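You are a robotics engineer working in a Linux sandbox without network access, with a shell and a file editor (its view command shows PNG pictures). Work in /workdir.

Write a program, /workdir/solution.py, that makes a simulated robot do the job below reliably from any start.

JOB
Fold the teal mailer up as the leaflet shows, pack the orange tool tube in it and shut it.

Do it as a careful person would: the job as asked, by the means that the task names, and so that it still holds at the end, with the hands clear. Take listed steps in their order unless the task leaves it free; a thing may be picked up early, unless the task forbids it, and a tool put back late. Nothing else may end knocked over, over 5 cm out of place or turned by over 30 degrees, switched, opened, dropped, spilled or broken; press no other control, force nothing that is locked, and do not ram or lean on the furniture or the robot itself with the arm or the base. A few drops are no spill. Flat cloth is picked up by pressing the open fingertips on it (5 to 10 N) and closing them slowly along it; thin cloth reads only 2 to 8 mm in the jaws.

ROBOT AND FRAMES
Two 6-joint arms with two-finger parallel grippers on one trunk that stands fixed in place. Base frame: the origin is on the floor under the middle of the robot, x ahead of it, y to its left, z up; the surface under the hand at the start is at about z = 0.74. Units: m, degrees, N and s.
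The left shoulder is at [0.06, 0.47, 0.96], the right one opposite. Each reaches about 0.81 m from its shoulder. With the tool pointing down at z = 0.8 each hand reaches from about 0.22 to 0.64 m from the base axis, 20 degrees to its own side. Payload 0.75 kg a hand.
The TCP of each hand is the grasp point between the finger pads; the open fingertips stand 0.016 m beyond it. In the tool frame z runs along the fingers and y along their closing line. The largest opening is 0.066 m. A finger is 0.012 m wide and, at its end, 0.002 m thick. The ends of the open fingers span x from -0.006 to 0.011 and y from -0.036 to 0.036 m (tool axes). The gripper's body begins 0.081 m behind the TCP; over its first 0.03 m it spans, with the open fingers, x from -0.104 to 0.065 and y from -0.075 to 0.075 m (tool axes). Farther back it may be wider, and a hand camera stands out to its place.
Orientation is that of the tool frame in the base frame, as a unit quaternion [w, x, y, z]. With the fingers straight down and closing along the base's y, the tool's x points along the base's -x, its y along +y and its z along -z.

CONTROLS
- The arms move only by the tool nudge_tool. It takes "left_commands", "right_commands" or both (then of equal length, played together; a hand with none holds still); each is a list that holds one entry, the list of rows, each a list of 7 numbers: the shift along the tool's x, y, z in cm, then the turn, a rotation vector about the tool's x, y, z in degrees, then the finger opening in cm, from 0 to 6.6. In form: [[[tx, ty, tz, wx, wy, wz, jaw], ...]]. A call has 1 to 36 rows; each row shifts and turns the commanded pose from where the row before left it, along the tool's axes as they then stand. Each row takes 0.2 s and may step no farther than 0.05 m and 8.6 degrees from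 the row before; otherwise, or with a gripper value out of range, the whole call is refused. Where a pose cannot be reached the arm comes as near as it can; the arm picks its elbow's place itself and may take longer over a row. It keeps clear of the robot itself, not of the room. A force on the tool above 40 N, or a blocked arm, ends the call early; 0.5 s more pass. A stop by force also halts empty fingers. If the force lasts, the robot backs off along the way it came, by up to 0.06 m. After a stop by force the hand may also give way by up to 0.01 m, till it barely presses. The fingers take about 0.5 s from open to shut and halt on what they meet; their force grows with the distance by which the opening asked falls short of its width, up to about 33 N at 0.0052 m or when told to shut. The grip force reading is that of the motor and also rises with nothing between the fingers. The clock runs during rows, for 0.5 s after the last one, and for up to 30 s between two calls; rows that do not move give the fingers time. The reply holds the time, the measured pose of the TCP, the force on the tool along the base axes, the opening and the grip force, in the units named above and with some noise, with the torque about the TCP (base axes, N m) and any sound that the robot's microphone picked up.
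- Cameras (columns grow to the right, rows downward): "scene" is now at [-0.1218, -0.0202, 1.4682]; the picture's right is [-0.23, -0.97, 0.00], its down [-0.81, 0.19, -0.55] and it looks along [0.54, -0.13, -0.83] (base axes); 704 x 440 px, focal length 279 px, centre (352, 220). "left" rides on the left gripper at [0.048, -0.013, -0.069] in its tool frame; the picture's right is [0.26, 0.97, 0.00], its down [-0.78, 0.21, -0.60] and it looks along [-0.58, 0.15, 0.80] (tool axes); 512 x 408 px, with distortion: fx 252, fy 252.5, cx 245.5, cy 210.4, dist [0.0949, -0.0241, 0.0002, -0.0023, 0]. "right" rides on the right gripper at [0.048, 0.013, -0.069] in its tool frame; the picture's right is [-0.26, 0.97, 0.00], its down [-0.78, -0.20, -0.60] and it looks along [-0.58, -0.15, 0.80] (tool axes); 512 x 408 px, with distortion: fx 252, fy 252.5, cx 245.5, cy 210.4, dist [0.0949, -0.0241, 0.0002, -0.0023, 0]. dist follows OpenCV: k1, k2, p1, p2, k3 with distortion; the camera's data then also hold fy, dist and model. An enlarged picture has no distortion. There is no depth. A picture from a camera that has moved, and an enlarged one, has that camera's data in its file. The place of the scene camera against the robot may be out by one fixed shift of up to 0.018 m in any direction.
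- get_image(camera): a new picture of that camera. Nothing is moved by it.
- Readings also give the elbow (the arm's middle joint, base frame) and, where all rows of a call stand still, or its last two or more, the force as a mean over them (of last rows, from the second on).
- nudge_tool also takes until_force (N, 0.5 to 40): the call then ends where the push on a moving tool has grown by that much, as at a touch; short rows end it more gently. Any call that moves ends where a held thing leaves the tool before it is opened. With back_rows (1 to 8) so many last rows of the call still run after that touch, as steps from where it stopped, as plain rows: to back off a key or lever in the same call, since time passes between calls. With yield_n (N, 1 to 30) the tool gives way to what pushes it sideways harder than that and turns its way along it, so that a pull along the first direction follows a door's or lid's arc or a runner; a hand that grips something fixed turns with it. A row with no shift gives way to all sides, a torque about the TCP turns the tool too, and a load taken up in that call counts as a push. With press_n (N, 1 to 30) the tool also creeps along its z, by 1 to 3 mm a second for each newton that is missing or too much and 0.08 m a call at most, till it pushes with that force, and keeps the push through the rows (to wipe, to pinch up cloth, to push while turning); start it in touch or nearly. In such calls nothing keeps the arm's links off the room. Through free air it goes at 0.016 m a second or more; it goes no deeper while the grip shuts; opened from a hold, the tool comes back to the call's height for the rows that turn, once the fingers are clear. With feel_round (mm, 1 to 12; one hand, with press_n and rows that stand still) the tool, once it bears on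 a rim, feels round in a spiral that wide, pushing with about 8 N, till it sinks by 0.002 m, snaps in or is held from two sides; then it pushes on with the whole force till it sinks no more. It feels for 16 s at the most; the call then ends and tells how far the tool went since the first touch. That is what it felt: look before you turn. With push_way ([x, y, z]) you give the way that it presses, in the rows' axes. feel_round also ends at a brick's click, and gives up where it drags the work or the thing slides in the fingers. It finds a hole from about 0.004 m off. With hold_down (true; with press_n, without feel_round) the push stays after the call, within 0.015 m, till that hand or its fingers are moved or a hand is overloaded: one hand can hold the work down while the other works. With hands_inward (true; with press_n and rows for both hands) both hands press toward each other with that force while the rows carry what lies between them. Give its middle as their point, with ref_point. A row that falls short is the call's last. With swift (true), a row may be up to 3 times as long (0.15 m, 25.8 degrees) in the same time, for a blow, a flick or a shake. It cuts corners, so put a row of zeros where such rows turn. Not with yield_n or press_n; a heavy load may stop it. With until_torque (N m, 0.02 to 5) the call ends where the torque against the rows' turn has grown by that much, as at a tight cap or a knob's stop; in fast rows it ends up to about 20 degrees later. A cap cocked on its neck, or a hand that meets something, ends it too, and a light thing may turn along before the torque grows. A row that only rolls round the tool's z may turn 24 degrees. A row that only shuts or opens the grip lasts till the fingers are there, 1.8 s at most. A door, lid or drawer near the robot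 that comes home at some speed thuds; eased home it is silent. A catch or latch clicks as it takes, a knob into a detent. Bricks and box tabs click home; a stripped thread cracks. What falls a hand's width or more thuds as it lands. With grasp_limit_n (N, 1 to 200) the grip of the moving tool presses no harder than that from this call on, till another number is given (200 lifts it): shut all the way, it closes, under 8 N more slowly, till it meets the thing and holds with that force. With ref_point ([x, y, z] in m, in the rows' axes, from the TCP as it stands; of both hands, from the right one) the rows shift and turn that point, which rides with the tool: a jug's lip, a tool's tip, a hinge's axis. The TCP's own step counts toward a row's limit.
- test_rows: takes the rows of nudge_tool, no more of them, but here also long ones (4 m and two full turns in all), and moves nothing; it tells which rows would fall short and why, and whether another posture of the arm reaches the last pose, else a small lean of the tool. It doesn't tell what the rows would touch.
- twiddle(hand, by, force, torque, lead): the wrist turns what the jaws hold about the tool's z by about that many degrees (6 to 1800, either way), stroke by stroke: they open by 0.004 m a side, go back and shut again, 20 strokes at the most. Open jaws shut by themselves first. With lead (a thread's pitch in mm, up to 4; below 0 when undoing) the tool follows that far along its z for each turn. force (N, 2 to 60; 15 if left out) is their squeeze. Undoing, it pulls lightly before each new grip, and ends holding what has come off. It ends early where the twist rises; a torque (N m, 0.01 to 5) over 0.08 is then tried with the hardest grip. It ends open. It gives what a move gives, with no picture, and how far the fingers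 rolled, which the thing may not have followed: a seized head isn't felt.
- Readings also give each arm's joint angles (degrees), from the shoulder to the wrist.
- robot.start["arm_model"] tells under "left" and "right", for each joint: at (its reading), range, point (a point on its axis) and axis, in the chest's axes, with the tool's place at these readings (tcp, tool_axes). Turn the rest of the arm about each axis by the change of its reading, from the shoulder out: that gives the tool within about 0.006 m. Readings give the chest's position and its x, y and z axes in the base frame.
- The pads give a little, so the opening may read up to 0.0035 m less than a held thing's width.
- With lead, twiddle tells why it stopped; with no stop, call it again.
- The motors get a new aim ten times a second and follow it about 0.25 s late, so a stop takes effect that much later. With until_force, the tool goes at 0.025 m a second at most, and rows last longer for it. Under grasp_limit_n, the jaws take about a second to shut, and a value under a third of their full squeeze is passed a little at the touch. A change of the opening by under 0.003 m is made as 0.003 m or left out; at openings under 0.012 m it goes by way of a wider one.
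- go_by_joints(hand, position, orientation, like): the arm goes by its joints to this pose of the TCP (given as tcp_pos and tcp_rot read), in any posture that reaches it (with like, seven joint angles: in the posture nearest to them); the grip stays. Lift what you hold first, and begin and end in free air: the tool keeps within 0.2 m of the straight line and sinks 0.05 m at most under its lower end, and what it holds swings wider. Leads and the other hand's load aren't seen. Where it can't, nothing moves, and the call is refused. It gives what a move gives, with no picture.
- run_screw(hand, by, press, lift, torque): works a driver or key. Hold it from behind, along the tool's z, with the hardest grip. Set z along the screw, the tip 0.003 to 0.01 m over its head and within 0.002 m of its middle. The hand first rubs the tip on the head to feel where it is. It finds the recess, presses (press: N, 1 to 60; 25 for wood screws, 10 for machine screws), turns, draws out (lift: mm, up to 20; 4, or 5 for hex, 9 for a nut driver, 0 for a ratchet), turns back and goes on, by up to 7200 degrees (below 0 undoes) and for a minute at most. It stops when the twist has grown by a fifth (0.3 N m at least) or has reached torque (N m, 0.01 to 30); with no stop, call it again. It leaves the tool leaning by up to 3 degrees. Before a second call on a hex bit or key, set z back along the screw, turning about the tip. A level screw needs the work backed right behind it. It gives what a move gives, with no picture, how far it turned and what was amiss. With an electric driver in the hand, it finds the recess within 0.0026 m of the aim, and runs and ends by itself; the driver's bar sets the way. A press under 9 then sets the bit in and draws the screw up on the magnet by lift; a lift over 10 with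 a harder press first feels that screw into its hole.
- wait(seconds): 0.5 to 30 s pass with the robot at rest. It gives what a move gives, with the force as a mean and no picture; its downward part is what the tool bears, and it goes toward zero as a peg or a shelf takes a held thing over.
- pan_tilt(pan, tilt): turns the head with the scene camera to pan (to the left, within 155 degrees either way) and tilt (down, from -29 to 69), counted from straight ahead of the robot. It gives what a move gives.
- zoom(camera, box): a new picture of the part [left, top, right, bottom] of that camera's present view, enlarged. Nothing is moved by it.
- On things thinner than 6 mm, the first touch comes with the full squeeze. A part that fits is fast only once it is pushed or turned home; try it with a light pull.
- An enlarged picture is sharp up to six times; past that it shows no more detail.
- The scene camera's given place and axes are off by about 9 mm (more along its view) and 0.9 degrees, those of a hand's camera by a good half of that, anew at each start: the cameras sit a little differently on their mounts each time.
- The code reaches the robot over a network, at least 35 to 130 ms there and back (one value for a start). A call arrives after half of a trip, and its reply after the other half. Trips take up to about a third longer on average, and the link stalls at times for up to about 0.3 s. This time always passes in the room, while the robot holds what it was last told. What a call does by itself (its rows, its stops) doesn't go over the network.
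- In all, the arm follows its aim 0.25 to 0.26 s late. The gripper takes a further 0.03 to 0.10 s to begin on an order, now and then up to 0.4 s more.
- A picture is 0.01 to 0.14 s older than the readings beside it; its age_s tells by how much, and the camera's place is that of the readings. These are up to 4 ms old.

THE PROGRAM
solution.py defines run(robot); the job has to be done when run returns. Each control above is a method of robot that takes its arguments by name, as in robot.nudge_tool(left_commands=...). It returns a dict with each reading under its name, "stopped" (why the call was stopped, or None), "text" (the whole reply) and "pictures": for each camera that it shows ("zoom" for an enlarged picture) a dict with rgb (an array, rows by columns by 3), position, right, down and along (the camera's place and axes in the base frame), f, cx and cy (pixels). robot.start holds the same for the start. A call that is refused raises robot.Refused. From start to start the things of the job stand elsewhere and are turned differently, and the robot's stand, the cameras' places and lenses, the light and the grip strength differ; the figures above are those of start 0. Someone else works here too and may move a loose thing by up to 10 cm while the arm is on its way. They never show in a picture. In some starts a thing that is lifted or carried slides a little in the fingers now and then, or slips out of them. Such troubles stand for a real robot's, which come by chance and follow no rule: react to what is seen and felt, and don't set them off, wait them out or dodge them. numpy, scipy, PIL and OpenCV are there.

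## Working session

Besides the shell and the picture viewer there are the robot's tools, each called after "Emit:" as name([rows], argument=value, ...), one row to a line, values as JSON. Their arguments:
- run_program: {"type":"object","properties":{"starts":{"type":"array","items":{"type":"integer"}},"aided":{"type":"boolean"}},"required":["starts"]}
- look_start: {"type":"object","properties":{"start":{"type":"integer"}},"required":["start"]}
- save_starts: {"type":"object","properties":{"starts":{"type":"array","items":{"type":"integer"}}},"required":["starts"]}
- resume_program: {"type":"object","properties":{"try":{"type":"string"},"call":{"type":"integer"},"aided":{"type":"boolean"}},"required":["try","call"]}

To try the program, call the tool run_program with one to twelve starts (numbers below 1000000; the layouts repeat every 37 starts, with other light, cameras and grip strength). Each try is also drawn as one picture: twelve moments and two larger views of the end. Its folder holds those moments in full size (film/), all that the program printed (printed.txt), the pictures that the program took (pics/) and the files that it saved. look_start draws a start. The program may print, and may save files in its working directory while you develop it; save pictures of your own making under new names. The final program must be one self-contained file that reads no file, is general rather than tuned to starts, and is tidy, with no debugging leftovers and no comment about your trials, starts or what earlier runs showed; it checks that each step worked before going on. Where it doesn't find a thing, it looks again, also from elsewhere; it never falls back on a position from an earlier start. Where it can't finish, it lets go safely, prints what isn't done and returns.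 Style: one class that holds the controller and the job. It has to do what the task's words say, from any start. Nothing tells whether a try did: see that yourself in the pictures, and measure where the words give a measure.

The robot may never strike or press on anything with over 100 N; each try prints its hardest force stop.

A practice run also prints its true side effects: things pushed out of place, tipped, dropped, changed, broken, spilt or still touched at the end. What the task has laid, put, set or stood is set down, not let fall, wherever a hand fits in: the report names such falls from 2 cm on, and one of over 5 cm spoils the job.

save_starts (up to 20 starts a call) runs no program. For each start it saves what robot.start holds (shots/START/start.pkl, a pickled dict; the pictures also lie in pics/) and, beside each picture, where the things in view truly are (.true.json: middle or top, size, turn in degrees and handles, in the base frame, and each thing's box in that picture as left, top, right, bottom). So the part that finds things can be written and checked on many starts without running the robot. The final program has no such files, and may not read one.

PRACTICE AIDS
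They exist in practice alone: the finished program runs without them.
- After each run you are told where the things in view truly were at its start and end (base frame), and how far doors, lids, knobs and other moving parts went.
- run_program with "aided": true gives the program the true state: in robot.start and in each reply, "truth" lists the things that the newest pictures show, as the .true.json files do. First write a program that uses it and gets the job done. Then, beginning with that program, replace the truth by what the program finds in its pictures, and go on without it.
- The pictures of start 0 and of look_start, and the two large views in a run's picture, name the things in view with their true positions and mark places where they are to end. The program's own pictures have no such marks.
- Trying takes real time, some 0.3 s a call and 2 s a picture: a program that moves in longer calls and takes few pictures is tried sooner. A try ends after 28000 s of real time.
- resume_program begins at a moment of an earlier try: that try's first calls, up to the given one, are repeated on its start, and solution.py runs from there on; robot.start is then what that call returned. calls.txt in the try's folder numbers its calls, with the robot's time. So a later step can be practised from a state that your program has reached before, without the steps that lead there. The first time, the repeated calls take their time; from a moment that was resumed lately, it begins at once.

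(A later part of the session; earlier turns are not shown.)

View /workdir/m.png

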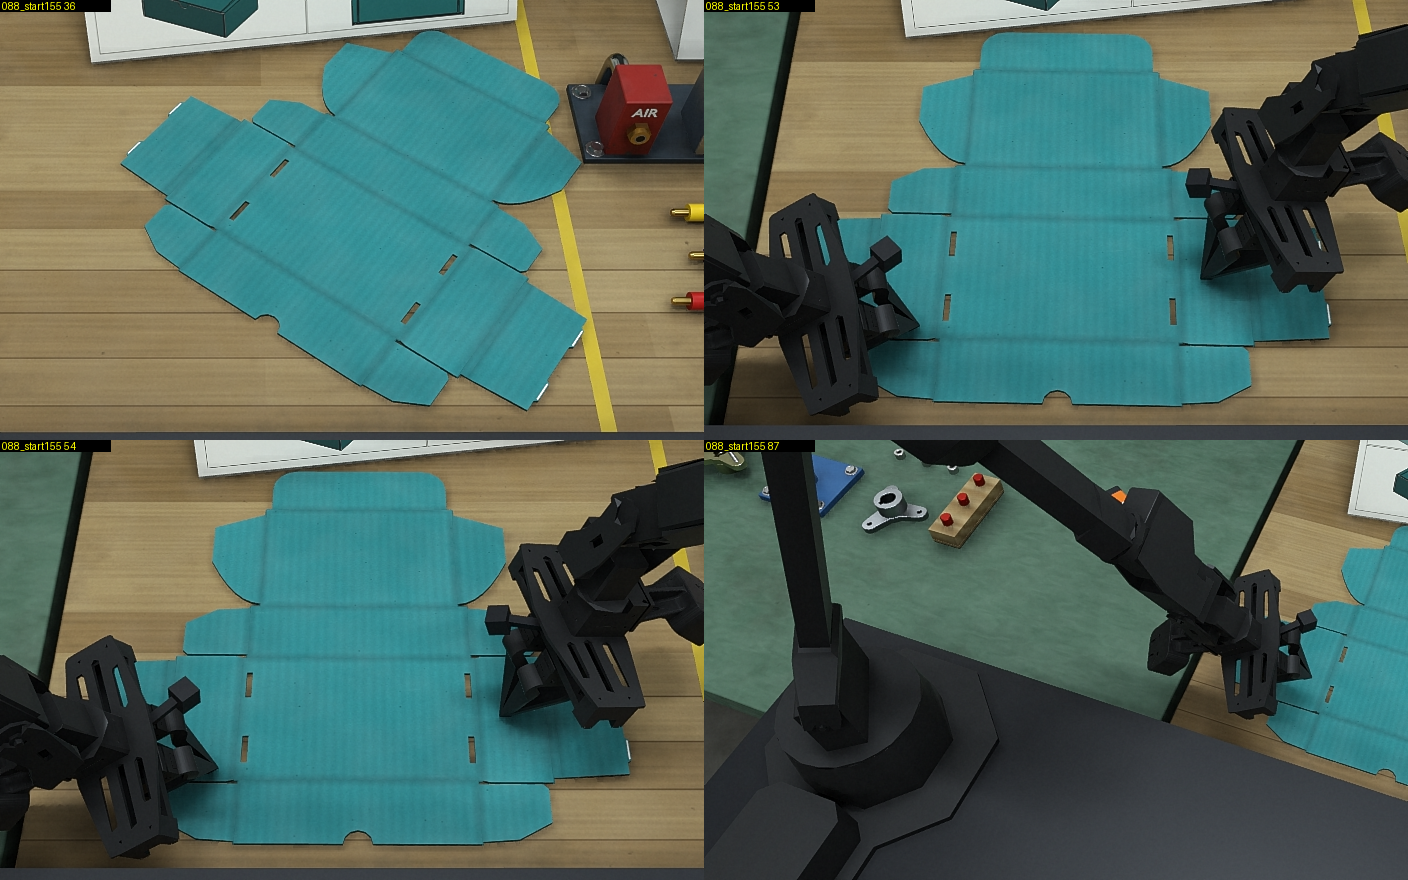

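```bash
cd /workdir && sed -n '40,62p' runs/088_start155/calls.txt | cut -c1-200 | tr '\n' ';'; cat runs/088_start155/printed.txt; cat ctl.py
```

```text
40 65.8 s nudge_tool;41 65.9 s zoom;42 67.4 s nudge_tool;43 68.8 s nudge_tool;44 69.8 s nudge_tool;45 74.8 s nudge_tool;46 74.9 s zoom;47 75.0 s get_image;48 75.3 s zoom;49 77.8 s nudge_tool;50 77.8 s zoom;51 79.3 s nudge_tool;52 79.4 s zoom;53 80.7 s nudge_tool;54 80.8 s zoom;55 81.7 s nudge_tool;56 82.5 s nudge_tool;57 83.9 s nudge_tool;58 85.4 s nudge_tool;59 85.5 s zoom;60 85.7 s zoom;61 86.5 s zoom;62 87.3 s zoom;FAILED the tube is not to be seen
While backing off: stopped in row 4 (right hand): the force on the tool passed its limit at 46 N (the readings are from after the stop); the commanded pose is now the measured one
{}
from collections import Counter
from itertools import product

import numpy as np
from scipy.spatial.transform import Rotation

SIDE = {'left': 1, 'right': -1}
OTHER = {'left': 'right', 'right': 'left'}
TABLE = 0.74
TIP = np.array([0.0047, 0, 0.016])           # middle of the fingertips, tool frame
SERVO = np.array([130, 220, 250, 35, 125, 10.])   # joint stiffness, N m / rad
MOST_TRIM = np.radians([4, 2.5, 2, 7, 2.5, 5])
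Q_LOW = np.radians([-175, -104, 2, -174, -105, -175])
Q_HIGH = np.radians([175, 70, 178, 174, 126, 175])
UPRIGHT = np.array([0, 0.5, 1.3, 0, 20, 0])       # picks the posture with the wrist bent downward
REST = np.radians([0, 0, 0, 0, 70, 0])
READ_SIGN = {'left': np.array([-1, 1, 1, -1, 1, -1]), 'right': np.ones(6)}
FLANGE = np.array([[0, 0, 1], [0, 1, 0], [-1, 0, 0.]])
X, Y, Z = np.eye(3)


def cos(deg):
    return np.cos(np.radians(deg))


def sin(deg):
    return np.sin(np.radians(deg))


def turn(axis, deg):
    return Rotation.from_rotvec(np.radians(deg) * np.asarray(axis, float)).as_matrix()


def rotvec(R):
    return Rotation.from_matrix(R).as_rotvec()


def lean(azimuth, tilt, roll=0):
    """A tool pointing down, rolled about the vertical, whose body then leans toward an azimuth."""
    return turn([-sin(azimuth), cos(azimuth), 0], tilt) @ turn(Z, roll) @ np.diag([-1., 1, -1])


def along(deg):
    """The direction that leans so far from the upright toward the mailer's front."""
    return np.array([-sin(deg), 0, cos(deg)])


def shoulder(hand):
    return np.array([0.06, 0.47 * SIDE[hand], 0.96])


def forward(hand, q):
    """TCP position and axes, and each joint's axis and a point on it."""
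    d = np.degrees(q)
    waist = turn(Z, d[0])
    upper = waist @ turn(Y, d[1])
    fore = upper @ turn(Y, d[2] - 90)
    twist = fore @ turn(X, d[3])
    bend = twist @ turn(Y, d[4])
    elbow = shoulder(hand) + upper @ [0.06, 0, 0.3]
    wrist = elbow + 0.3 * fore[:, 0]
    axes = np.array([Z, upper[:, 1], fore[:, 1], fore[:, 0], twist[:, 1], bend[:, 0]])
    points = np.array([shoulder(hand), shoulder(hand), elbow, wrist, wrist, wrist])
    return wrist + 0.2 * bend[:, 0], bend @ turn(X, d[5]) @ FLANGE, axes, points


def inverse(hand, p, R, near):
    """The joint angles nearest to `near` that put the TCP at p, R; None when out of reach."""
    w = p - 0.2 * R[:, 2] - shoulder(hand)
    a, b, d, crook = np.hypot(0.06, 0.3), 0.3, np.linalg.norm(w), np.arctan2(0.06, 0.3)
    if d >= a + b:
        return None
    q1 = np.arctan2(w[1], w[0])
    q2 = np.arctan2(np.hypot(w[0], w[1]), w[2]) - np.arccos((a * a + d * d - b * b) / (2 * a * d)) - crook
    q3 = np.pi - np.arccos((a * a + b * b - d * d) / (2 * a * b)) + crook
    N = (turn(Z, np.degrees(q1)) @ turn(Y, np.degrees(q2 + q3) - 90)).T @ R @ FLANGE.T
    q4, q5, q6 = np.arctan2(N[1, 0], -N[2, 0]), np.arccos(np.clip(N[0, 0], -1, 1)), np.arctan2(N[0, 1], N[0, 2])
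    both = [np.array([q1, q2, q3, q4, q5, q6]),
            np.array([q1, q2, q3, q4 - np.copysign(np.pi, q4), -q5, q6 - np.copysign(np.pi, q6)])]
    return min(both, key=lambda q: np.linalg.norm(q - near))


class Ctl:
    DROOP = 1

    # ------------------------------------------------------------------ arms

    def read(self, hand):
        w, x, y, z = self.reply[hand + '_tcp_rot']
        return np.array(self.reply[hand + '_tcp_pos']), Rotation.from_quat([x, y, z, w]).as_matrix()

    def joints(self, hand):
        q = np.radians(np.delete(self.reply[hand + '_joint angles'], 2)) * READ_SIGN[hand]
        fine = inverse(hand, *self.read(hand), q)
        return q if fine is None or np.abs(fine - q).max() > 0.02 else fine

    @staticmethod
    def true_tcp(hand, q, fault):
        p, R = forward(hand, q + fault[:6])[:2]
        foot = Rotation.from_rotvec(fault[9:12]).as_matrix()
        return shoulder(hand) + fault[6:9] + foot @ (p - shoulder(hand)), foot @ R

    def true_tip(self, hand):
        p, R = self.true_tcp(hand, self.joints(hand), self.fault[hand])
        return p + R @ TIP, R

    def solve(self, hand, tip, R, near):
        """The joint readings at which the fingertips truly are at this pose; at the forearm's last twist the tool leans a little."""
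        fault = self.fault[hand]
        foot = Rotation.from_rotvec(fault[9:12]).as_matrix()
        for _ in range(5):
            q = inverse(hand, shoulder(hand) + foot.T @ (tip - R @ TIP - fault[6:9] - shoulder(hand)), foot.T @ R, near)
            if q is None:
                break
            q -= fault[:6]
            if (Q_LOW < q).all() and (q < Q_HIGH).all():
                return q
            beyond = q[3] - np.clip(q[3], Q_LOW[3] + 0.02, Q_HIGH[3] - 0.02)
            R = self.true_tcp(hand, q + beyond * np.array([0, 0, 0, -1, 0, np.cos(q[4])]), fault)[1]
        raise RuntimeError(f'the {hand} hand cannot reach {tip.round(3)}')

    def resync(self):
        """Take the measured poses as the commanded ones, as the robot does after a stop."""
        for h in SIDE:
            self.sent[h] = self.halted(h)
            self.relax(h)

    def relax(self, hand):
        """Let the hand's next move begin where it is, without a push."""
        self.goal[hand] = (*self.true_tip(hand), self.joints(hand))
        self.push[hand], self.drift[hand], self.trim[hand] = np.zeros(3), np.zeros(6), np.zeros(6)

    def sag(self, hand, q):
        """How far each joint hangs behind its aim from the arm's weight, and from friction."""
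        _, R, axes, points = forward(hand, q)
        moment = 0.88 * (points[2] - points[0]) + 1.44 * (points[3] - points[0]) + 0.103 * R[:, 2] - 0.014 * R[:, 0]
        load = 9.81 * np.cross(axes[1], Z) @ moment
        return (self.DROOP * np.radians([-0.02, -0.175 * load, -0.35, 0.05, -0.17, -0.08]),
                np.radians([0.14, 0.52 + 0.075 * load, 0.42, 0.17, 0.18, 0.15]))

    def halted(self, hand):
        """The pose that the robot aims at after a stop."""
        q = self.joints(hand)
        return forward(hand, q + 0.67 * self.sag(hand, q)[0])[:2]

    def command(self, hand, tip, q):
        """The pose to ask for, so that the soft, rubbing joints end at these angles and the fingertips push as wanted."""
        _, _, axes, points = forward(hand, q)
        droop, friction = self.sag(hand, q)
        give = np.cross(axes, tip - points) @ self.push[hand] / SERVO
        return forward(hand, q + self.trim[hand] + droop + self.drift[hand] * friction + give)[:2]

    def row(self, hand):
        (p0, R0), (p, R) = self.sent[hand], self.command(hand, *self.goal[hand][::2])
        step, twist = p - p0, np.degrees(rotvec(R0.T @ R))
        part = 1 / max(1, np.linalg.norm(step) / 0.049, np.linalg.norm(twist) / 8.5)
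        self.sent[hand] = p0 + part * step, R0 @ turn(twist, part)
        return [float(a) for a in (*(100 * part * R0.T @ step), *(part * twist), self.jaw[hand] / 10)]

    def jump(self, hand, way, near=UPRIGHT):
        """Go by the joints; this also ties the commanded pose to a known one."""
        tip, R = way[:2]
        q = self.solve(hand, tip, R, near)
        self.drift[hand], self.push[hand], self.trim[hand] = np.sign(q - self.joints(hand)), np.zeros(3), np.zeros(6)
        aim = self.command(hand, tip, q)
        x, y, z, w = map(float, Rotation.from_matrix(aim[1]).as_quat())
        like = np.insert(np.degrees(q) * READ_SIGN[hand], 2, 0)
        self.reply = self.robot.go_by_joints(hand=hand, position=[float(a) for a in aim[0]], orientation=[w, x, y, z],
                                             like=[float(a) for a in like])
        if self.reply['stopped']:
            self.resync()
            raise RuntimeError(self.reply['stopped'])
        self.sent[hand], self.goal[hand] = aim, (tip, R, q)

    def plan(self, ways, speed, spin):
        """Cut each hand's way into steps of one row: (tip, R, joints, jaw, the leg's last jaw, push)."""
        legs = {}
        for h, way in ways.items():
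            last, legs[h] = (*self.goal[h][:2], self.jaw[h], self.push[h]), []
            for point in way:
                twist = np.degrees(rotvec(last[1].T @ point[1]))
                need = max(5000 * np.linalg.norm(point[0] - last[0]) / speed, 5 * np.linalg.norm(twist) / spin,
                           np.linalg.norm(point[3] - last[3]) / 6, abs(point[2] - last[2]) / 22, 1)
                legs[h].append([last, point, twist, int(np.ceil(need - 1e-6))])
                last = point
        if len({len(leg) for leg in legs.values()}) == 1:
            for together in zip(*legs.values()):
                count = max(leg[3] for leg in together)
                for leg in together:
                    leg[3] = count
        steps = {h: [] for h in legs}
        for h in legs:
            q = self.goal[h][2]
            for a, b, twist, count in legs[h]:
                for k in np.arange(1, count + 1) / count:
                    tip, R = a[0] + (b[0] - a[0]) * k, a[1] @ turn(twist, k)
                    q = self.solve(h, tip, R, q)
                    steps[h].append((tip, R, q, a[2] + (b[2] - a[2]) * k, b[2], a[3] + (b[3] - a[3]) * k))
        return steps

    def move(self, ways, speed=150, hold=0, spin=33, trim=None, **options):
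        """Lead the hands through their lists of waypoints, in step where the lists are equally long.

        With trim, that share of the present error is added to what the hands lean against a load; else that fades."""
        steps = self.plan(ways, speed, spin)
        total = max(map(len, steps.values())) + hold
        trims = {h: (self.trim[h], np.zeros(6) if trim is None else
                     np.clip(self.trim[h] + trim * (self.goal[h][2] - self.joints(h)), -MOST_TRIM, MOST_TRIM)) for h in steps}
        first = 0
        while first < total:
            rows = {h: [] for h in steps}
            for h in steps:
                for i in range(first, min(first + 36, total)):
                    tip, R, q, jaw, last_jaw, self.push[h] = steps[h][min(i, len(steps[h]) - 1)]
                    self.drift[h] = np.clip(self.drift[h] + (q - self.goal[h][2]) / 0.002, -1, 1)
                    self.trim[h] = trims[h][0] + (trims[h][1] - trims[h][0]) * min(1, (i + 1) / min(len(steps[h]), 4))
                    self.goal[h] = tip, R, q
                    if abs(jaw - last_jaw) < 3.5 or jaw < 12 and last_jaw < self.jaw[h]:
                        self.jaw[h] = last_jaw
                    elif abs(jaw - self.jaw[h]) > 3.5 and jaw >= 12:
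                        self.jaw[h] = jaw
                    rows[h].append(self.row(h))
            self.reply = self.robot.nudge_tool(**{h + '_commands': [r] for h, r in rows.items()}, **options)
            stop = self.reply['stopped']
            self.clicks += self.reply['text'].partition('heard:')[2].count('click')
            if not stop:
                first += 36
            elif 'left the tool' in stop:      # card that springs off a finger counts as a lost hold: go on from there
                first += int(stop.split()[3]) - 1
                total = max(total, first + 2)
                for h in SIDE:
                    self.sent[h] = self.halted(h)
                    steps.setdefault(h, [(*self.goal[h], self.jaw[h], self.jaw[h], self.push[h])])
                    trims.setdefault(h, (self.trim[h], self.trim[h]))
            else:
                self.resync()
                raise RuntimeError(stop)

    def stay(self, hand):
        return *self.goal[hand][:2], self.jaw[hand], self.push[hand]

    def miss(self, hand):
        return 1000 * np.linalg.norm(self.true_tip(hand)[0] - self.goal[hand][0])

    def width(self, hand):
        return 1000 * self.reply[hand + '_grip_width']

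    def within_reach(self, hand, way, near=UPRIGHT):
        """Whether the hand can follow a way without stretching the arm or coming to a joint's end."""
        joints = [near]
        try:
            for point in way:
                joints.append(self.solve(hand, *point[:2], joints[-1]))
        except RuntimeError:
            return False
        joints = np.degrees(joints[1:])
        return joints[:, 2].min() > 35 and np.abs(joints[:, 3:]).max() < 165 and np.abs(np.diff(joints, axis=0)).max() < 110

    def follow(self, hand, way, speed=40, rounds=3):
        """Follow waypoints one call at a time, making up for what the load bends the arm."""
        for point in way:
            self.move({hand: [point]}, speed, 1, 25, trim=0.8)
        for _ in range(rounds):
            if self.miss(hand) > 1.5:
                self.move({hand: [self.stay(hand)]}, hold=1, trim=0.8)

    def base(self, hand, p, R, jaw=0):
        flip = np.diag([1., SIDE[hand], 1])
        return flip @ p + TABLE * Z, flip @ R @ flip, jaw, np.zeros(3)

    def home(self, hand, q):
        """The hand's resting place out at its own side, with the wrist as in these joint angles."""
        p, R = self.true_tcp(hand, np.r_[np.radians([-15 * SIDE[hand], -5, 112]), q[3:]], self.fault[hand])
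        return p + R @ TIP, R, self.jaw[hand], np.zeros(3)

    def rise(self, hand, mm, way=Z):
        tip, R, _ = self.goal[hand]
        return tip + way * mm / 1000, R, self.jaw[hand], np.zeros(3)

    def reach(self, ways, speed=150, near=UPRIGHT):
        """Take up each hand's posture out at its own side, then bring it in along its way."""
        for h, way in ways.items():
            q = self.solve(h, *way[-1][:2], near)
            for point in way[::-1]:
                q = self.solve(h, *point[:2], q)
            try:
                self.jump(h, self.home(h, q), q)
            except self.robot.Refused:
                self.jump(h, self.home(h, REST))
                self.jump(h, self.home(h, q), q)
        self.move(ways, speed, 1)

    def leave(self, *hands, up=70, way=Z):
        self.move({h: [self.rise(h, up, way), self.home(h, self.goal[h][2])] for h in hands})

    # ------------------------------------------------------ the mailer's frame

    def at(self, hand, p, R, jaw=0, push=(0, 0, 0), finger=0, pose=None):
        """A waypoint in the mailer's frame (mm), written for the left hand and mirrored for the right.

        p is where the middle of the fingertips goes, or with finger = +-1 the tip on that side of the tool's y."""
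        origin, axes = pose or (self.origin, self.axes)
        frame = axes * [self.end, SIDE[hand], 1]
        p = np.array(p, float) - R[:, 1] * finger * (jaw / 2 + 1.5)
        return origin + frame @ p / 1000, frame @ R * [1, self.end * SIDE[hand], 1], jaw, frame @ push

    def where(self, hand, finger=0):
        """The measured place of a fingertip, in the terms of at()."""
        tip, R = self.true_tip(hand)
        across = R[:, 1] * finger * self.end * SIDE[hand] * (self.width(hand) / 2 + 1.5)
        return (1000 * (tip - self.origin) + across) @ self.axes * [self.end, SIDE[hand], 1]
```

```bash
cd /workdir && sed -n '1,135p' ops.py
```

```text
from see import *

ENDS = {'back': 1, 'front': -1}
FLOOR_HOLD = (-12, 30, 3), (125, 22, 75)      # place and lean of a hand in the box that leaves the far side to the other one


class Ops(Eyes):
    # --------------------------------------------------- holding and sliding

    def approach(self, ways, **options):
        """Bring hands near the mailer, and make sure that it is still where it was."""
        self.reach(ways, **options)
        self.check_place(8, 4)

    def check_place(self, mm, degrees):
        origin, axes = self.origin, self.axes
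        self.look()
        if 1000 * np.linalg.norm(self.origin - origin) > mm or abs(heading_of(axes.T @ self.axes)) > degrees:
            raise RuntimeError('the mailer has been moved')

    def slant(self):
        """How far to the front a hand goes for each mm up, so as to pass a standing lid that leans over the box."""
        return 0.3 * (self.angles['back wall'] > 60)

    def hold_down(self, spots, force):
        """Set closed fingertips on the card and press from the height at which they touch it; gives those heights."""
        def way(hand, up, push=0):
            spot, R = spots[hand]
            return self.at(hand, spot + up * Z - self.end * self.slant() * max(up - 6, 0) * X, R, 0, -push * Z)

        self.approach({h: [way(h, 87), way(h, 60)] for h in spots})
        self.move({h: [way(h, 11)] for h in spots}, 100, 1)
        self.move({h: [way(h, 5.5 * abs(spots[h][1][2, 0]), 7)] for h in spots}, 30, 2)
        heights = {h: np.clip(self.where(h)[2] - spots[h][0][2] - 1, -3, 4) for h in spots}
        self.move({h: [way(h, heights[h], force)] for h in spots}, hold=1)
        return heights

    def hold(self, hand, spot, leaning, force=15):
        self.hold_down({hand: (spot, lean(*leaning))}, force)
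        self.holder = hand
        self.look()

    def let_go(self, *hands):
        self.move({h: [self.rise(h, 1), self.rise(h, 10)] for h in hands}, 40)
        self.holder = None
        self.leave(*hands, way=Z - self.slant() * self.axes[:, 0])

    def back_off(self):
        """Open the jaws a little and draw each hand back along its fingers, then home; the one that holds goes last."""
        for hand, attempt in product(sorted(SIDE, key=lambda h: h == self.holder), range(5)):
            self.relax(hand)
            tip, R, q = self.goal[hand]
            if np.linalg.norm(tip - self.home(hand, q)[0]) < 0.04:
                continue
            jaw = min(self.width(hand) + 16, 66) if self.width(hand) > self.jaw[hand] + 1 else self.jaw[hand]
            ways = {hand: [(tip + 0.002 * Z, R, jaw, 0 * Z), (tip + 0.01 * Z - 0.06 * R[:, 2], R, jaw, 0 * Z)]}
            if self.holder == OTHER[hand]:
                ways[self.holder] = [(*self.stay(self.holder)[:3], -8 * Z)]
            try:
                if attempt == 0 and self.jaw[hand] == 0 and self.width(hand) > 22:      # the tube is set down first
                    self.move({hand: [(np.r_[tip[:2], TABLE + 0.014], R, 0, 0 * Z)]}, 40, until_force=20)
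                elif attempt < 4:
                    self.move(ways, 50, grasp_limit_n=200)
                    self.leave(hand, up=60)
                else:
                    self.jump(hand, self.home(hand, REST))
            except (RuntimeError, self.robot.Refused) as trouble:
                print(f'While backing off: {trouble}')
        self.holder = None

    def holds(self, hand):
        """The places and leans at which a hand may press on the mailer as it is folded now, the best first."""
        leanings = (90, 20, 90), (110, 32, 90), (90, 8, 90), (130, 40, 110), (55, 30, 90)
        if self.rolled(hand):
            return product([(-15, 90, 57)], ((105, 25, 90), *leanings))
        if self.angles[hand + ' outer'] > 15:
            return [FLOOR_HOLD]
        if self.angles['back wall'] > 15:
            return product([(0, 170, 3), (35, 170, 3), (-35, 170, 3)], leanings)
        return product([*((u, 115, 3) for u in (0, 40, -40, 80, -80)), (170, 100, 3), (170, 60, 3)], leanings)

    def slide(self, x, y):
        """Drag the mailer square to the robot at this place, with a hand on each side."""
        start, heading = self.origin, heading_of(self.axes)
        early = np.sign(start[0] - x)      # turn it where it is farthest from the leaflet
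        poses = [(start + (k + early * k * (1 - k)) * ([x, y, TABLE] - start), turn(Z, (1 - k) * heading))
                 for k in np.linspace(0, 1, 7)]
        spots = {}
        for hand in SIDE:
            for place, leaning in self.holds(hand):
                way = [self.at(hand, place, lean(*leaning), 0, -7 * Z, pose=pose) for pose in poses]
                nearest = min(tip[0] - 0.1 * R[0, 2] - np.abs(R[0, :2]) @ [0.022, 0.077] for tip, R, *_ in way)
                if nearest > 0.206 and self.within_reach(hand, way):      # the gripper's rail stays off the robot's deck
                    spots[hand] = place, lean(*leaning)
                    break
            else:
                return self.tug(OTHER[hand], np.clip(x - start[0], -0.07, 0.07))
        heights = self.hold_down(spots, 8)
        press = lambda h, pose: self.at(h, spots[h][0] + heights[h] * Z, spots[h][1], 0, -8 * Z, pose=pose)
        self.move({h: [press(h, pose) for pose in poses[1:]] for h in SIDE}, 50, 2)
        self.origin, self.axes = poses[-1]
        lead = np.zeros(3)      # the arms are soft, so they have to aim beyond the place
        for _ in range(4):
            self.look()
            miss = self.misplaced(x, y)
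            if (np.abs(miss) < [3, 2.5, 1]).all():
                break
            lead = np.clip(lead - miss, -16, 16)
            pose = poses[-1][0] + [*lead[:2] / 1000, 0], turn(Z, lead[2])
            self.move({h: [press(h, pose)] for h in SIDE}, 30, 2)
        self.move({h: [(np.r_[self.true_tip(h)[0][:2], self.goal[h][0][2]], *self.stay(h)[1:])] for h in SIDE})
        self.let_go(*SIDE)

    def tug(self, hand, dx):
        """Shift the mailer with one hand, where the other one finds no hold on it."""
        self.hold(hand, (-12, 60, 3), FLOOR_HOLD[1], 8)
        self.drag(dx, hand)
        self.let_go(hand)

    def drag(self, dx, *hands):
        """Shift the mailer ahead with the holds that these hands have on it."""
        before = self.true_tip(self.holder)[0]
        light = {h: (*self.stay(h)[1:3], -9 * Z * (h == self.holder)) for h in hands}      # a finger that presses hard digs in
        self.move({h: [(self.goal[h][0] + k * dx * X, *light[h]) for k in (0, 1)] for h in hands}, 50, 2, trim=0)
        self.origin = self.origin + (self.true_tip(self.holder)[0] - before) * [1, 1, 0]
        self.note('dragged', *self.where('left'), self.width('left'), shot=1)

    def misplaced(self, x, y):
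        return np.r_[1000 * (self.origin[:2] - [x, y]), heading_of(self.axes)]

    def pry(self, hand, hinge, length, top, R, near=UPRIGHT):
        """Push the lower finger against a flat panel's outer edge and carry that edge up by friction."""
        finger = np.sign(R[1, 1])

        def spot(r, z, inward=0, down=0):
```

```bash
cd /workdir && ls runs/088_start155/ | head -20; cat > solution.py <<'E'
def run(robot):
    print(robot.start['text'][:1500])
E
```

```text
c20.pkl
c36.pkl
c59.pkl
calls.txt
film
film.png
log.txt
pics
printed.txt
solution.py
```

Emit:
resume_program(try="088_start155", call=57)

```text
start 155: the program ran to its end; ended at 84 s after 0 calls; force stops 0; side effects: none; picture: runs/089_start155/film.png
truly, at the start (base frame, m): teal mailer middle [0.402, -0.082, 0.741], turned -127.0 degrees; orange tool tube middle [0.518, 0.199, 0.753], turned 27.0 degrees; teal mailer inside top [0.405, -0.084, 0.743], turned -127.0 degrees; teal mailer right outer wall middle [0.33, -0.178, 0.741], turned to -0.0 degrees (shut 90.0, open 0.0); teal mailer right wall top middle [0.312, -0.202, 0.741], turned to 0.0 degrees (shut 90.0, open 0.0); teal mailer right inner wall middle [0.294, -0.225, 0.741], turned to 0.0 degrees (shut 90.0, open 0.0); teal mailer right front ear middle [0.268, -0.125, 0.741], turned to -0.0 degrees (shut 90.0, open 0.0); teal mailer left front ear middle [0.405, 0.059, 0.741], turned to -0.0 degrees (shut 90.0, open 0.0); teal mailer right back ear middle [0.398, -0.223, 0.741], turned to 0.0 degrees (shut 90.0, open 0.0); teal mailer front wall middle [0.336, -0.032, 0.741], turned to 0.0 degrees (shut 90.0, open 0.0); teal mailer back wall middle [0.468, -0.132, 0.741], turned to -0.0 degrees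 (shut 90.0, open 0.0); teal mailer left wall top middle [0.492, 0.038, 0.741], turned to 0.0 degrees (shut 90.0, open 0.0); teal mailer left outer wall middle [0.474, 0.014, 0.741], turned to -0.0 degrees (shut 90.0, open 0.0); teal mailer left inner wall middle [0.509, 0.062, 0.741], turned to 0.0 degrees (shut 90.0, open 0.0); teal mailer right lid wing middle [0.474, -0.262, 0.741], turned to 0.0 degrees (shut 90.0, open 0.0); red hose plug middle [0.334, -0.369, 0.747], turned 0.0 degrees
truly, at the end (base frame, m): teal mailer middle [0.35, 0.003, 0.742], turned -90.0 degrees; orange tool tube middle [0.484, 0.409, 0.753], turned 57.0 degrees; teal mailer inside top [0.354, 0.003, 0.743], turned -90.0 degrees; teal mailer right outer wall middle [0.349, -0.117, 0.741], turned to -0.0 degrees (shut 90.0, open 0.0); teal mailer right wall top middle [0.349, -0.147, 0.742], turned to 0.7 degrees (shut 90.0, open 0.0); teal mailer left front ear middle [0.269, 0.118, 0.742], turned to 0.0 degrees (shut 90.0, open 0.0); teal mailer left outer wall middle [0.35, 0.123, 0.742], turned to 0.0 degrees (shut 90.0, open 0.0); teal mailer right inner wall middle [0.349, -0.176, 0.742], turned to -0.0 degrees (shut 90.0, open 0.0); teal mailer left wall top middle [0.35, 0.153, 0.742], turned to 0.3 degrees (shut 90.0, open 0.0); teal mailer right back ear middle [0.431, -0.112, 0.742], turned to 0.1 degrees (shut 90.0, open 0.0); teal mailer left inner wall middle [0.351, 0.182, 0.742], turned to -0.0 degrees (shut 90.0, open 0.0); teal mailer right front ear middle [0.268, -0.111, 0.742], turned to 0.1 degrees (shut 90.0, open 0.0); teal mailer front wall middle [0.267, 0.004, 0.742], turned to 0.1 degrees (shut 90.0, open 0.0); teal mailer left back ear middle [0.432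, 0.118, 0.742], turned to 0.0 degrees (shut 90.0, open 0.0); teal mailer back wall middle [0.433, 0.003, 0.742], turned to 0.0 degrees (shut 90.0, open 0.0); teal mailer right lid wing middle [0.515, -0.099, 0.742], turned to 0.0 degrees (shut 90.0, open 0.0)
truly, parts that move: teal mailer right outer wall turns from 90 (shut) to 0 (open) degrees: -0 at the start, -0.1 to -0 on the way, -0 at the end; teal mailer right wall top turns from 90 (shut) to 0 (open) degrees: 0 at the start, 0 to 0.7 on the way, 0.7 at the end; teal mailer right inner wall turns from 90 (shut) to 0 (open) degrees: 0 at the start, 0 to 0 on the way, -0 at the end; teal mailer right front ear turns from 90 (shut) to 0 (open) degrees: -0 at the start, -0 to 0.1 on the way, 0.1 at the end; teal mailer left front ear turns from 90 (shut) to 0 (open) degrees: -0 at the start, -0 to -0 on the way, 0 at the end; teal mailer right back ear turns from 90 (shut) to 0 (open) degrees: 0 at the start, 0 to 0.1 on the way, 0.1 at the end; teal mailer front wall turns from 90 (shut) to 0 (open) degrees: 0 at the start, 0 to 0.1 on the way, 0.1 at the end; teal mailer back wall turns from 90 (shut) to 0 (open) degrees: -0 at the start, -0 to -0 on the way, 0 at the end
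t: 83.9
left_tcp_pos: [0.2964, 0.119, 0.764]
left_tcp_rot: [0.092, 0.754, -0.596, 0.26]
left_contact_force: [1.1, -2.5, -4.9]
left_wrist_torque: [-0.09, -0.08, -0.01]
left_grip_width: 0.0
left_grip_force: 19.4
left_joint angles: [55.4, 26.1, 0.0, 127.9, 168.1, 6.2, -9.1]
left_elbow: [0.1649, 0.317, 1.203]
right_tcp_pos: [0.3547, -0.1214, 0.7677]
right_tcp_rot: [-0.141, 0.627, 0.758, 0.109]
right_contact_force: [0.8, -0.5, -3.1]
right_wrist_torque: [0.06, -0.11, -0.06]
right_grip_width: 0.0
right_grip_force: 18.1
right_joint angles: [42.1, 33.7, 0.0, 104.0, 31.3, 36.1, 96.7]
right_elbow: [0.22, -0.3251, 1.1771]
left joints allow a turn about the tool's z of: [170.0, -30.0]
right joints allow a turn about the tool's z of: [80.0, -270.0]
chest position: [-0.0, 0.0, 0.9601]
chest axes: [[1.0, 0.0, 0.0], [0.0, 1.0, 0.0], [0.0, 0.0, 1.0]]
head pan, tilt: [-0.1, 55.0]
```

Emit:
resume_program(try="088_start155", call=58)

```text
start 155: the program ran to its end; ended at 85 s after 0 calls; force stops 0; side effects: none; picture: runs/090_start155/film.png
truly, at the start (base frame, m): teal mailer middle [0.402, -0.082, 0.741], turned -127.0 degrees; orange tool tube middle [0.518, 0.199, 0.753], turned 27.0 degrees; teal mailer inside top [0.405, -0.084, 0.743], turned -127.0 degrees; teal mailer right outer wall middle [0.33, -0.178, 0.741], turned to -0.0 degrees (shut 90.0, open 0.0); teal mailer right wall top middle [0.312, -0.202, 0.741], turned to 0.0 degrees (shut 90.0, open 0.0); teal mailer right inner wall middle [0.294, -0.225, 0.741], turned to 0.0 degrees (shut 90.0, open 0.0); teal mailer right front ear middle [0.268, -0.125, 0.741], turned to -0.0 degrees (shut 90.0, open 0.0); teal mailer left front ear middle [0.405, 0.059, 0.741], turned to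 -0.0 degrees (shut 90.0, open 0.0); teal mailer right back ear middle [0.398, -0.223, 0.741], turned to 0.0 degrees (shut 90.0, open 0.0); teal mailer front wall middle [0.336, -0.032, 0.741], turned to 0.0 degrees (shut 90.0, open 0.0); teal mailer back wall middle [0.468, -0.132, 0.741], turned to -0.0 degrees (shut 90.0, open 0.0); teal mailer left wall top middle [0.492, 0.038, 0.741], turned to 0.0 degrees (shut 90.0, open 0.0); teal mailer left outer wall middle [0.474, 0.014, 0.741], turned to -0.0 degrees (shut 90.0, open 0.0); teal mailer left inner wall middle [0.509, 0.062, 0.741], turned to 0.0 degrees (shut 90.0, open 0.0); teal mailer right lid wing middle [0.474, -0.262, 0.741], turned to 0.0 degrees (shut 90.0, open 0.0); red hose plug middle [0.334, -0.369, 0.747], turned 0.0 degrees
truly, at the end (base frame, m): teal mailer middle [0.35, 0.003, 0.742], turned -90.0 degrees; teal mailer inside top [0.354, 0.003, 0.743], turned -90.0 degrees; teal mailer left front ear middle [0.269, 0.118, 0.742], turned to 0.0 degrees (shut 90.0, open 0.0); teal mailer right outer wall middle [0.349, -0.117, 0.741], turned to -0.0 degrees (shut 90.0, open 0.0); teal mailer right wall top middle [0.349, -0.147, 0.742], turned to 0.7 degrees (shut 90.0, open 0.0); teal mailer left outer wall middle [0.35, 0.123, 0.742], turned to 0.0 degrees (shut 90.0, open 0.0); teal mailer left wall top middle [0.35, 0.153, 0.742], turned to 0.3 degrees (shut 90.0, open 0.0); teal mailer right inner wall middle [0.349, -0.176, 0.742], turned to -0.0 degrees (shut 90.0, open 0.0); teal mailer left inner wall middle [0.351, 0.182, 0.742], turned to -0.0 degrees (shut 90.0, open 0.0); teal mailer right back ear middle [0.431, -0.112, 0.742], turned to 0.1 degrees (shut 90.0, open 0.0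); teal mailer right front ear middle [0.268, -0.111, 0.742], turned to 0.1 degrees (shut 90.0, open 0.0); teal mailer front wall middle [0.267, 0.004, 0.742], turned to 0.1 degrees (shut 90.0, open 0.0); teal mailer left back ear middle [0.432, 0.118, 0.742], turned to 0.0 degrees (shut 90.0, open 0.0); teal mailer back wall middle [0.433, 0.003, 0.742], turned to 0.0 degrees (shut 90.0, open 0.0); teal mailer right lid wing middle [0.515, -0.099, 0.742], turned to 0.0 degrees (shut 90.0, open 0.0); teal mailer lid middle [0.514, 0.003, 0.742], turned to -0.0 degrees (shut 90.0, open 0.0)
truly, parts that move: teal mailer right outer wall turns from 90 (shut) to 0 (open) degrees: -0 at the start, -0 to -0 on the way, -0 at the end; teal mailer right wall top turns from 90 (shut) to 0 (open) degrees: 0 at the start, 0 to 0.7 on the way, 0.7 at the end; teal mailer right inner wall turns from 90 (shut) to 0 (open) degrees: 0 at the start, 0 to 0 on the way, -0 at the end; teal mailer right front ear turns from 90 (shut) to 0 (open) degrees: -0 at the start, -0 to 0.1 on the way, 0.1 at the end; teal mailer left front ear turns from 90 (shut) to 0 (open) degrees: -0 at the start, -0 to -0 on the way, 0 at the end; teal mailer right back ear turns from 90 (shut) to 0 (open) degrees: 0 at the start, 0 to 0.1 on the way, 0.1 at the end; teal mailer front wall turns from 90 (shut) to 0 (open) degrees: 0 at the start, 0 to 0.1 on the way, 0.1 at the end; teal mailer back wall turns from 90 (shut) to 0 (open) degrees: -0 at the start, -0 to -0 on the way, 0 at the end
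t: 85.4
left_tcp_pos: [0.2983, 0.1206, 0.798]
left_tcp_rot: [0.088, 0.754, -0.594, 0.266]
left_contact_force: [2.2, -2.7, -4.2]
left_wrist_torque: [-0.11, -0.03, -0.04]
left_grip_width: 0.0
left_grip_force: 19.4
left_joint angles: [55.4, 19.9, 0.0, 128.5, 143.9, 1.1, 15.2]
left_elbow: [0.1499, 0.34, 1.222]
left hand out of reach, approached as far as the arm can: row 2 (row 2: the arm can't take that pose from this posture; short by 0.015 m and 0.0 degrees)
right_tcp_pos: [0.3529, -0.1219, 0.8145]
right_tcp_rot: [-0.141, 0.627, 0.759, 0.108]
right_contact_force: [0.1, -1.2, -3.0]
right_wrist_torque: [0.07, -0.11, -0.06]
right_grip_width: 0.0
right_grip_force: 18.1
right_joint angles: [42.2, 27.4, 0.0, 103.7, 27.3, 41.8, 102.0]
right_elbow: [0.201, -0.3421, 1.1991]
left joints allow a turn about the tool's z of: [300.0, -160.0]
right joints allow a turn about the tool's z of: [70.0, -270.0]
chest position: [-0.0, 0.0, 0.9601]
chest axes: [[1.0, 0.0, 0.0], [0.0, 1.0, 0.0], [0.0, 0.0, 1.0]]
head pan, tilt: [-0.1, 55.0]
```

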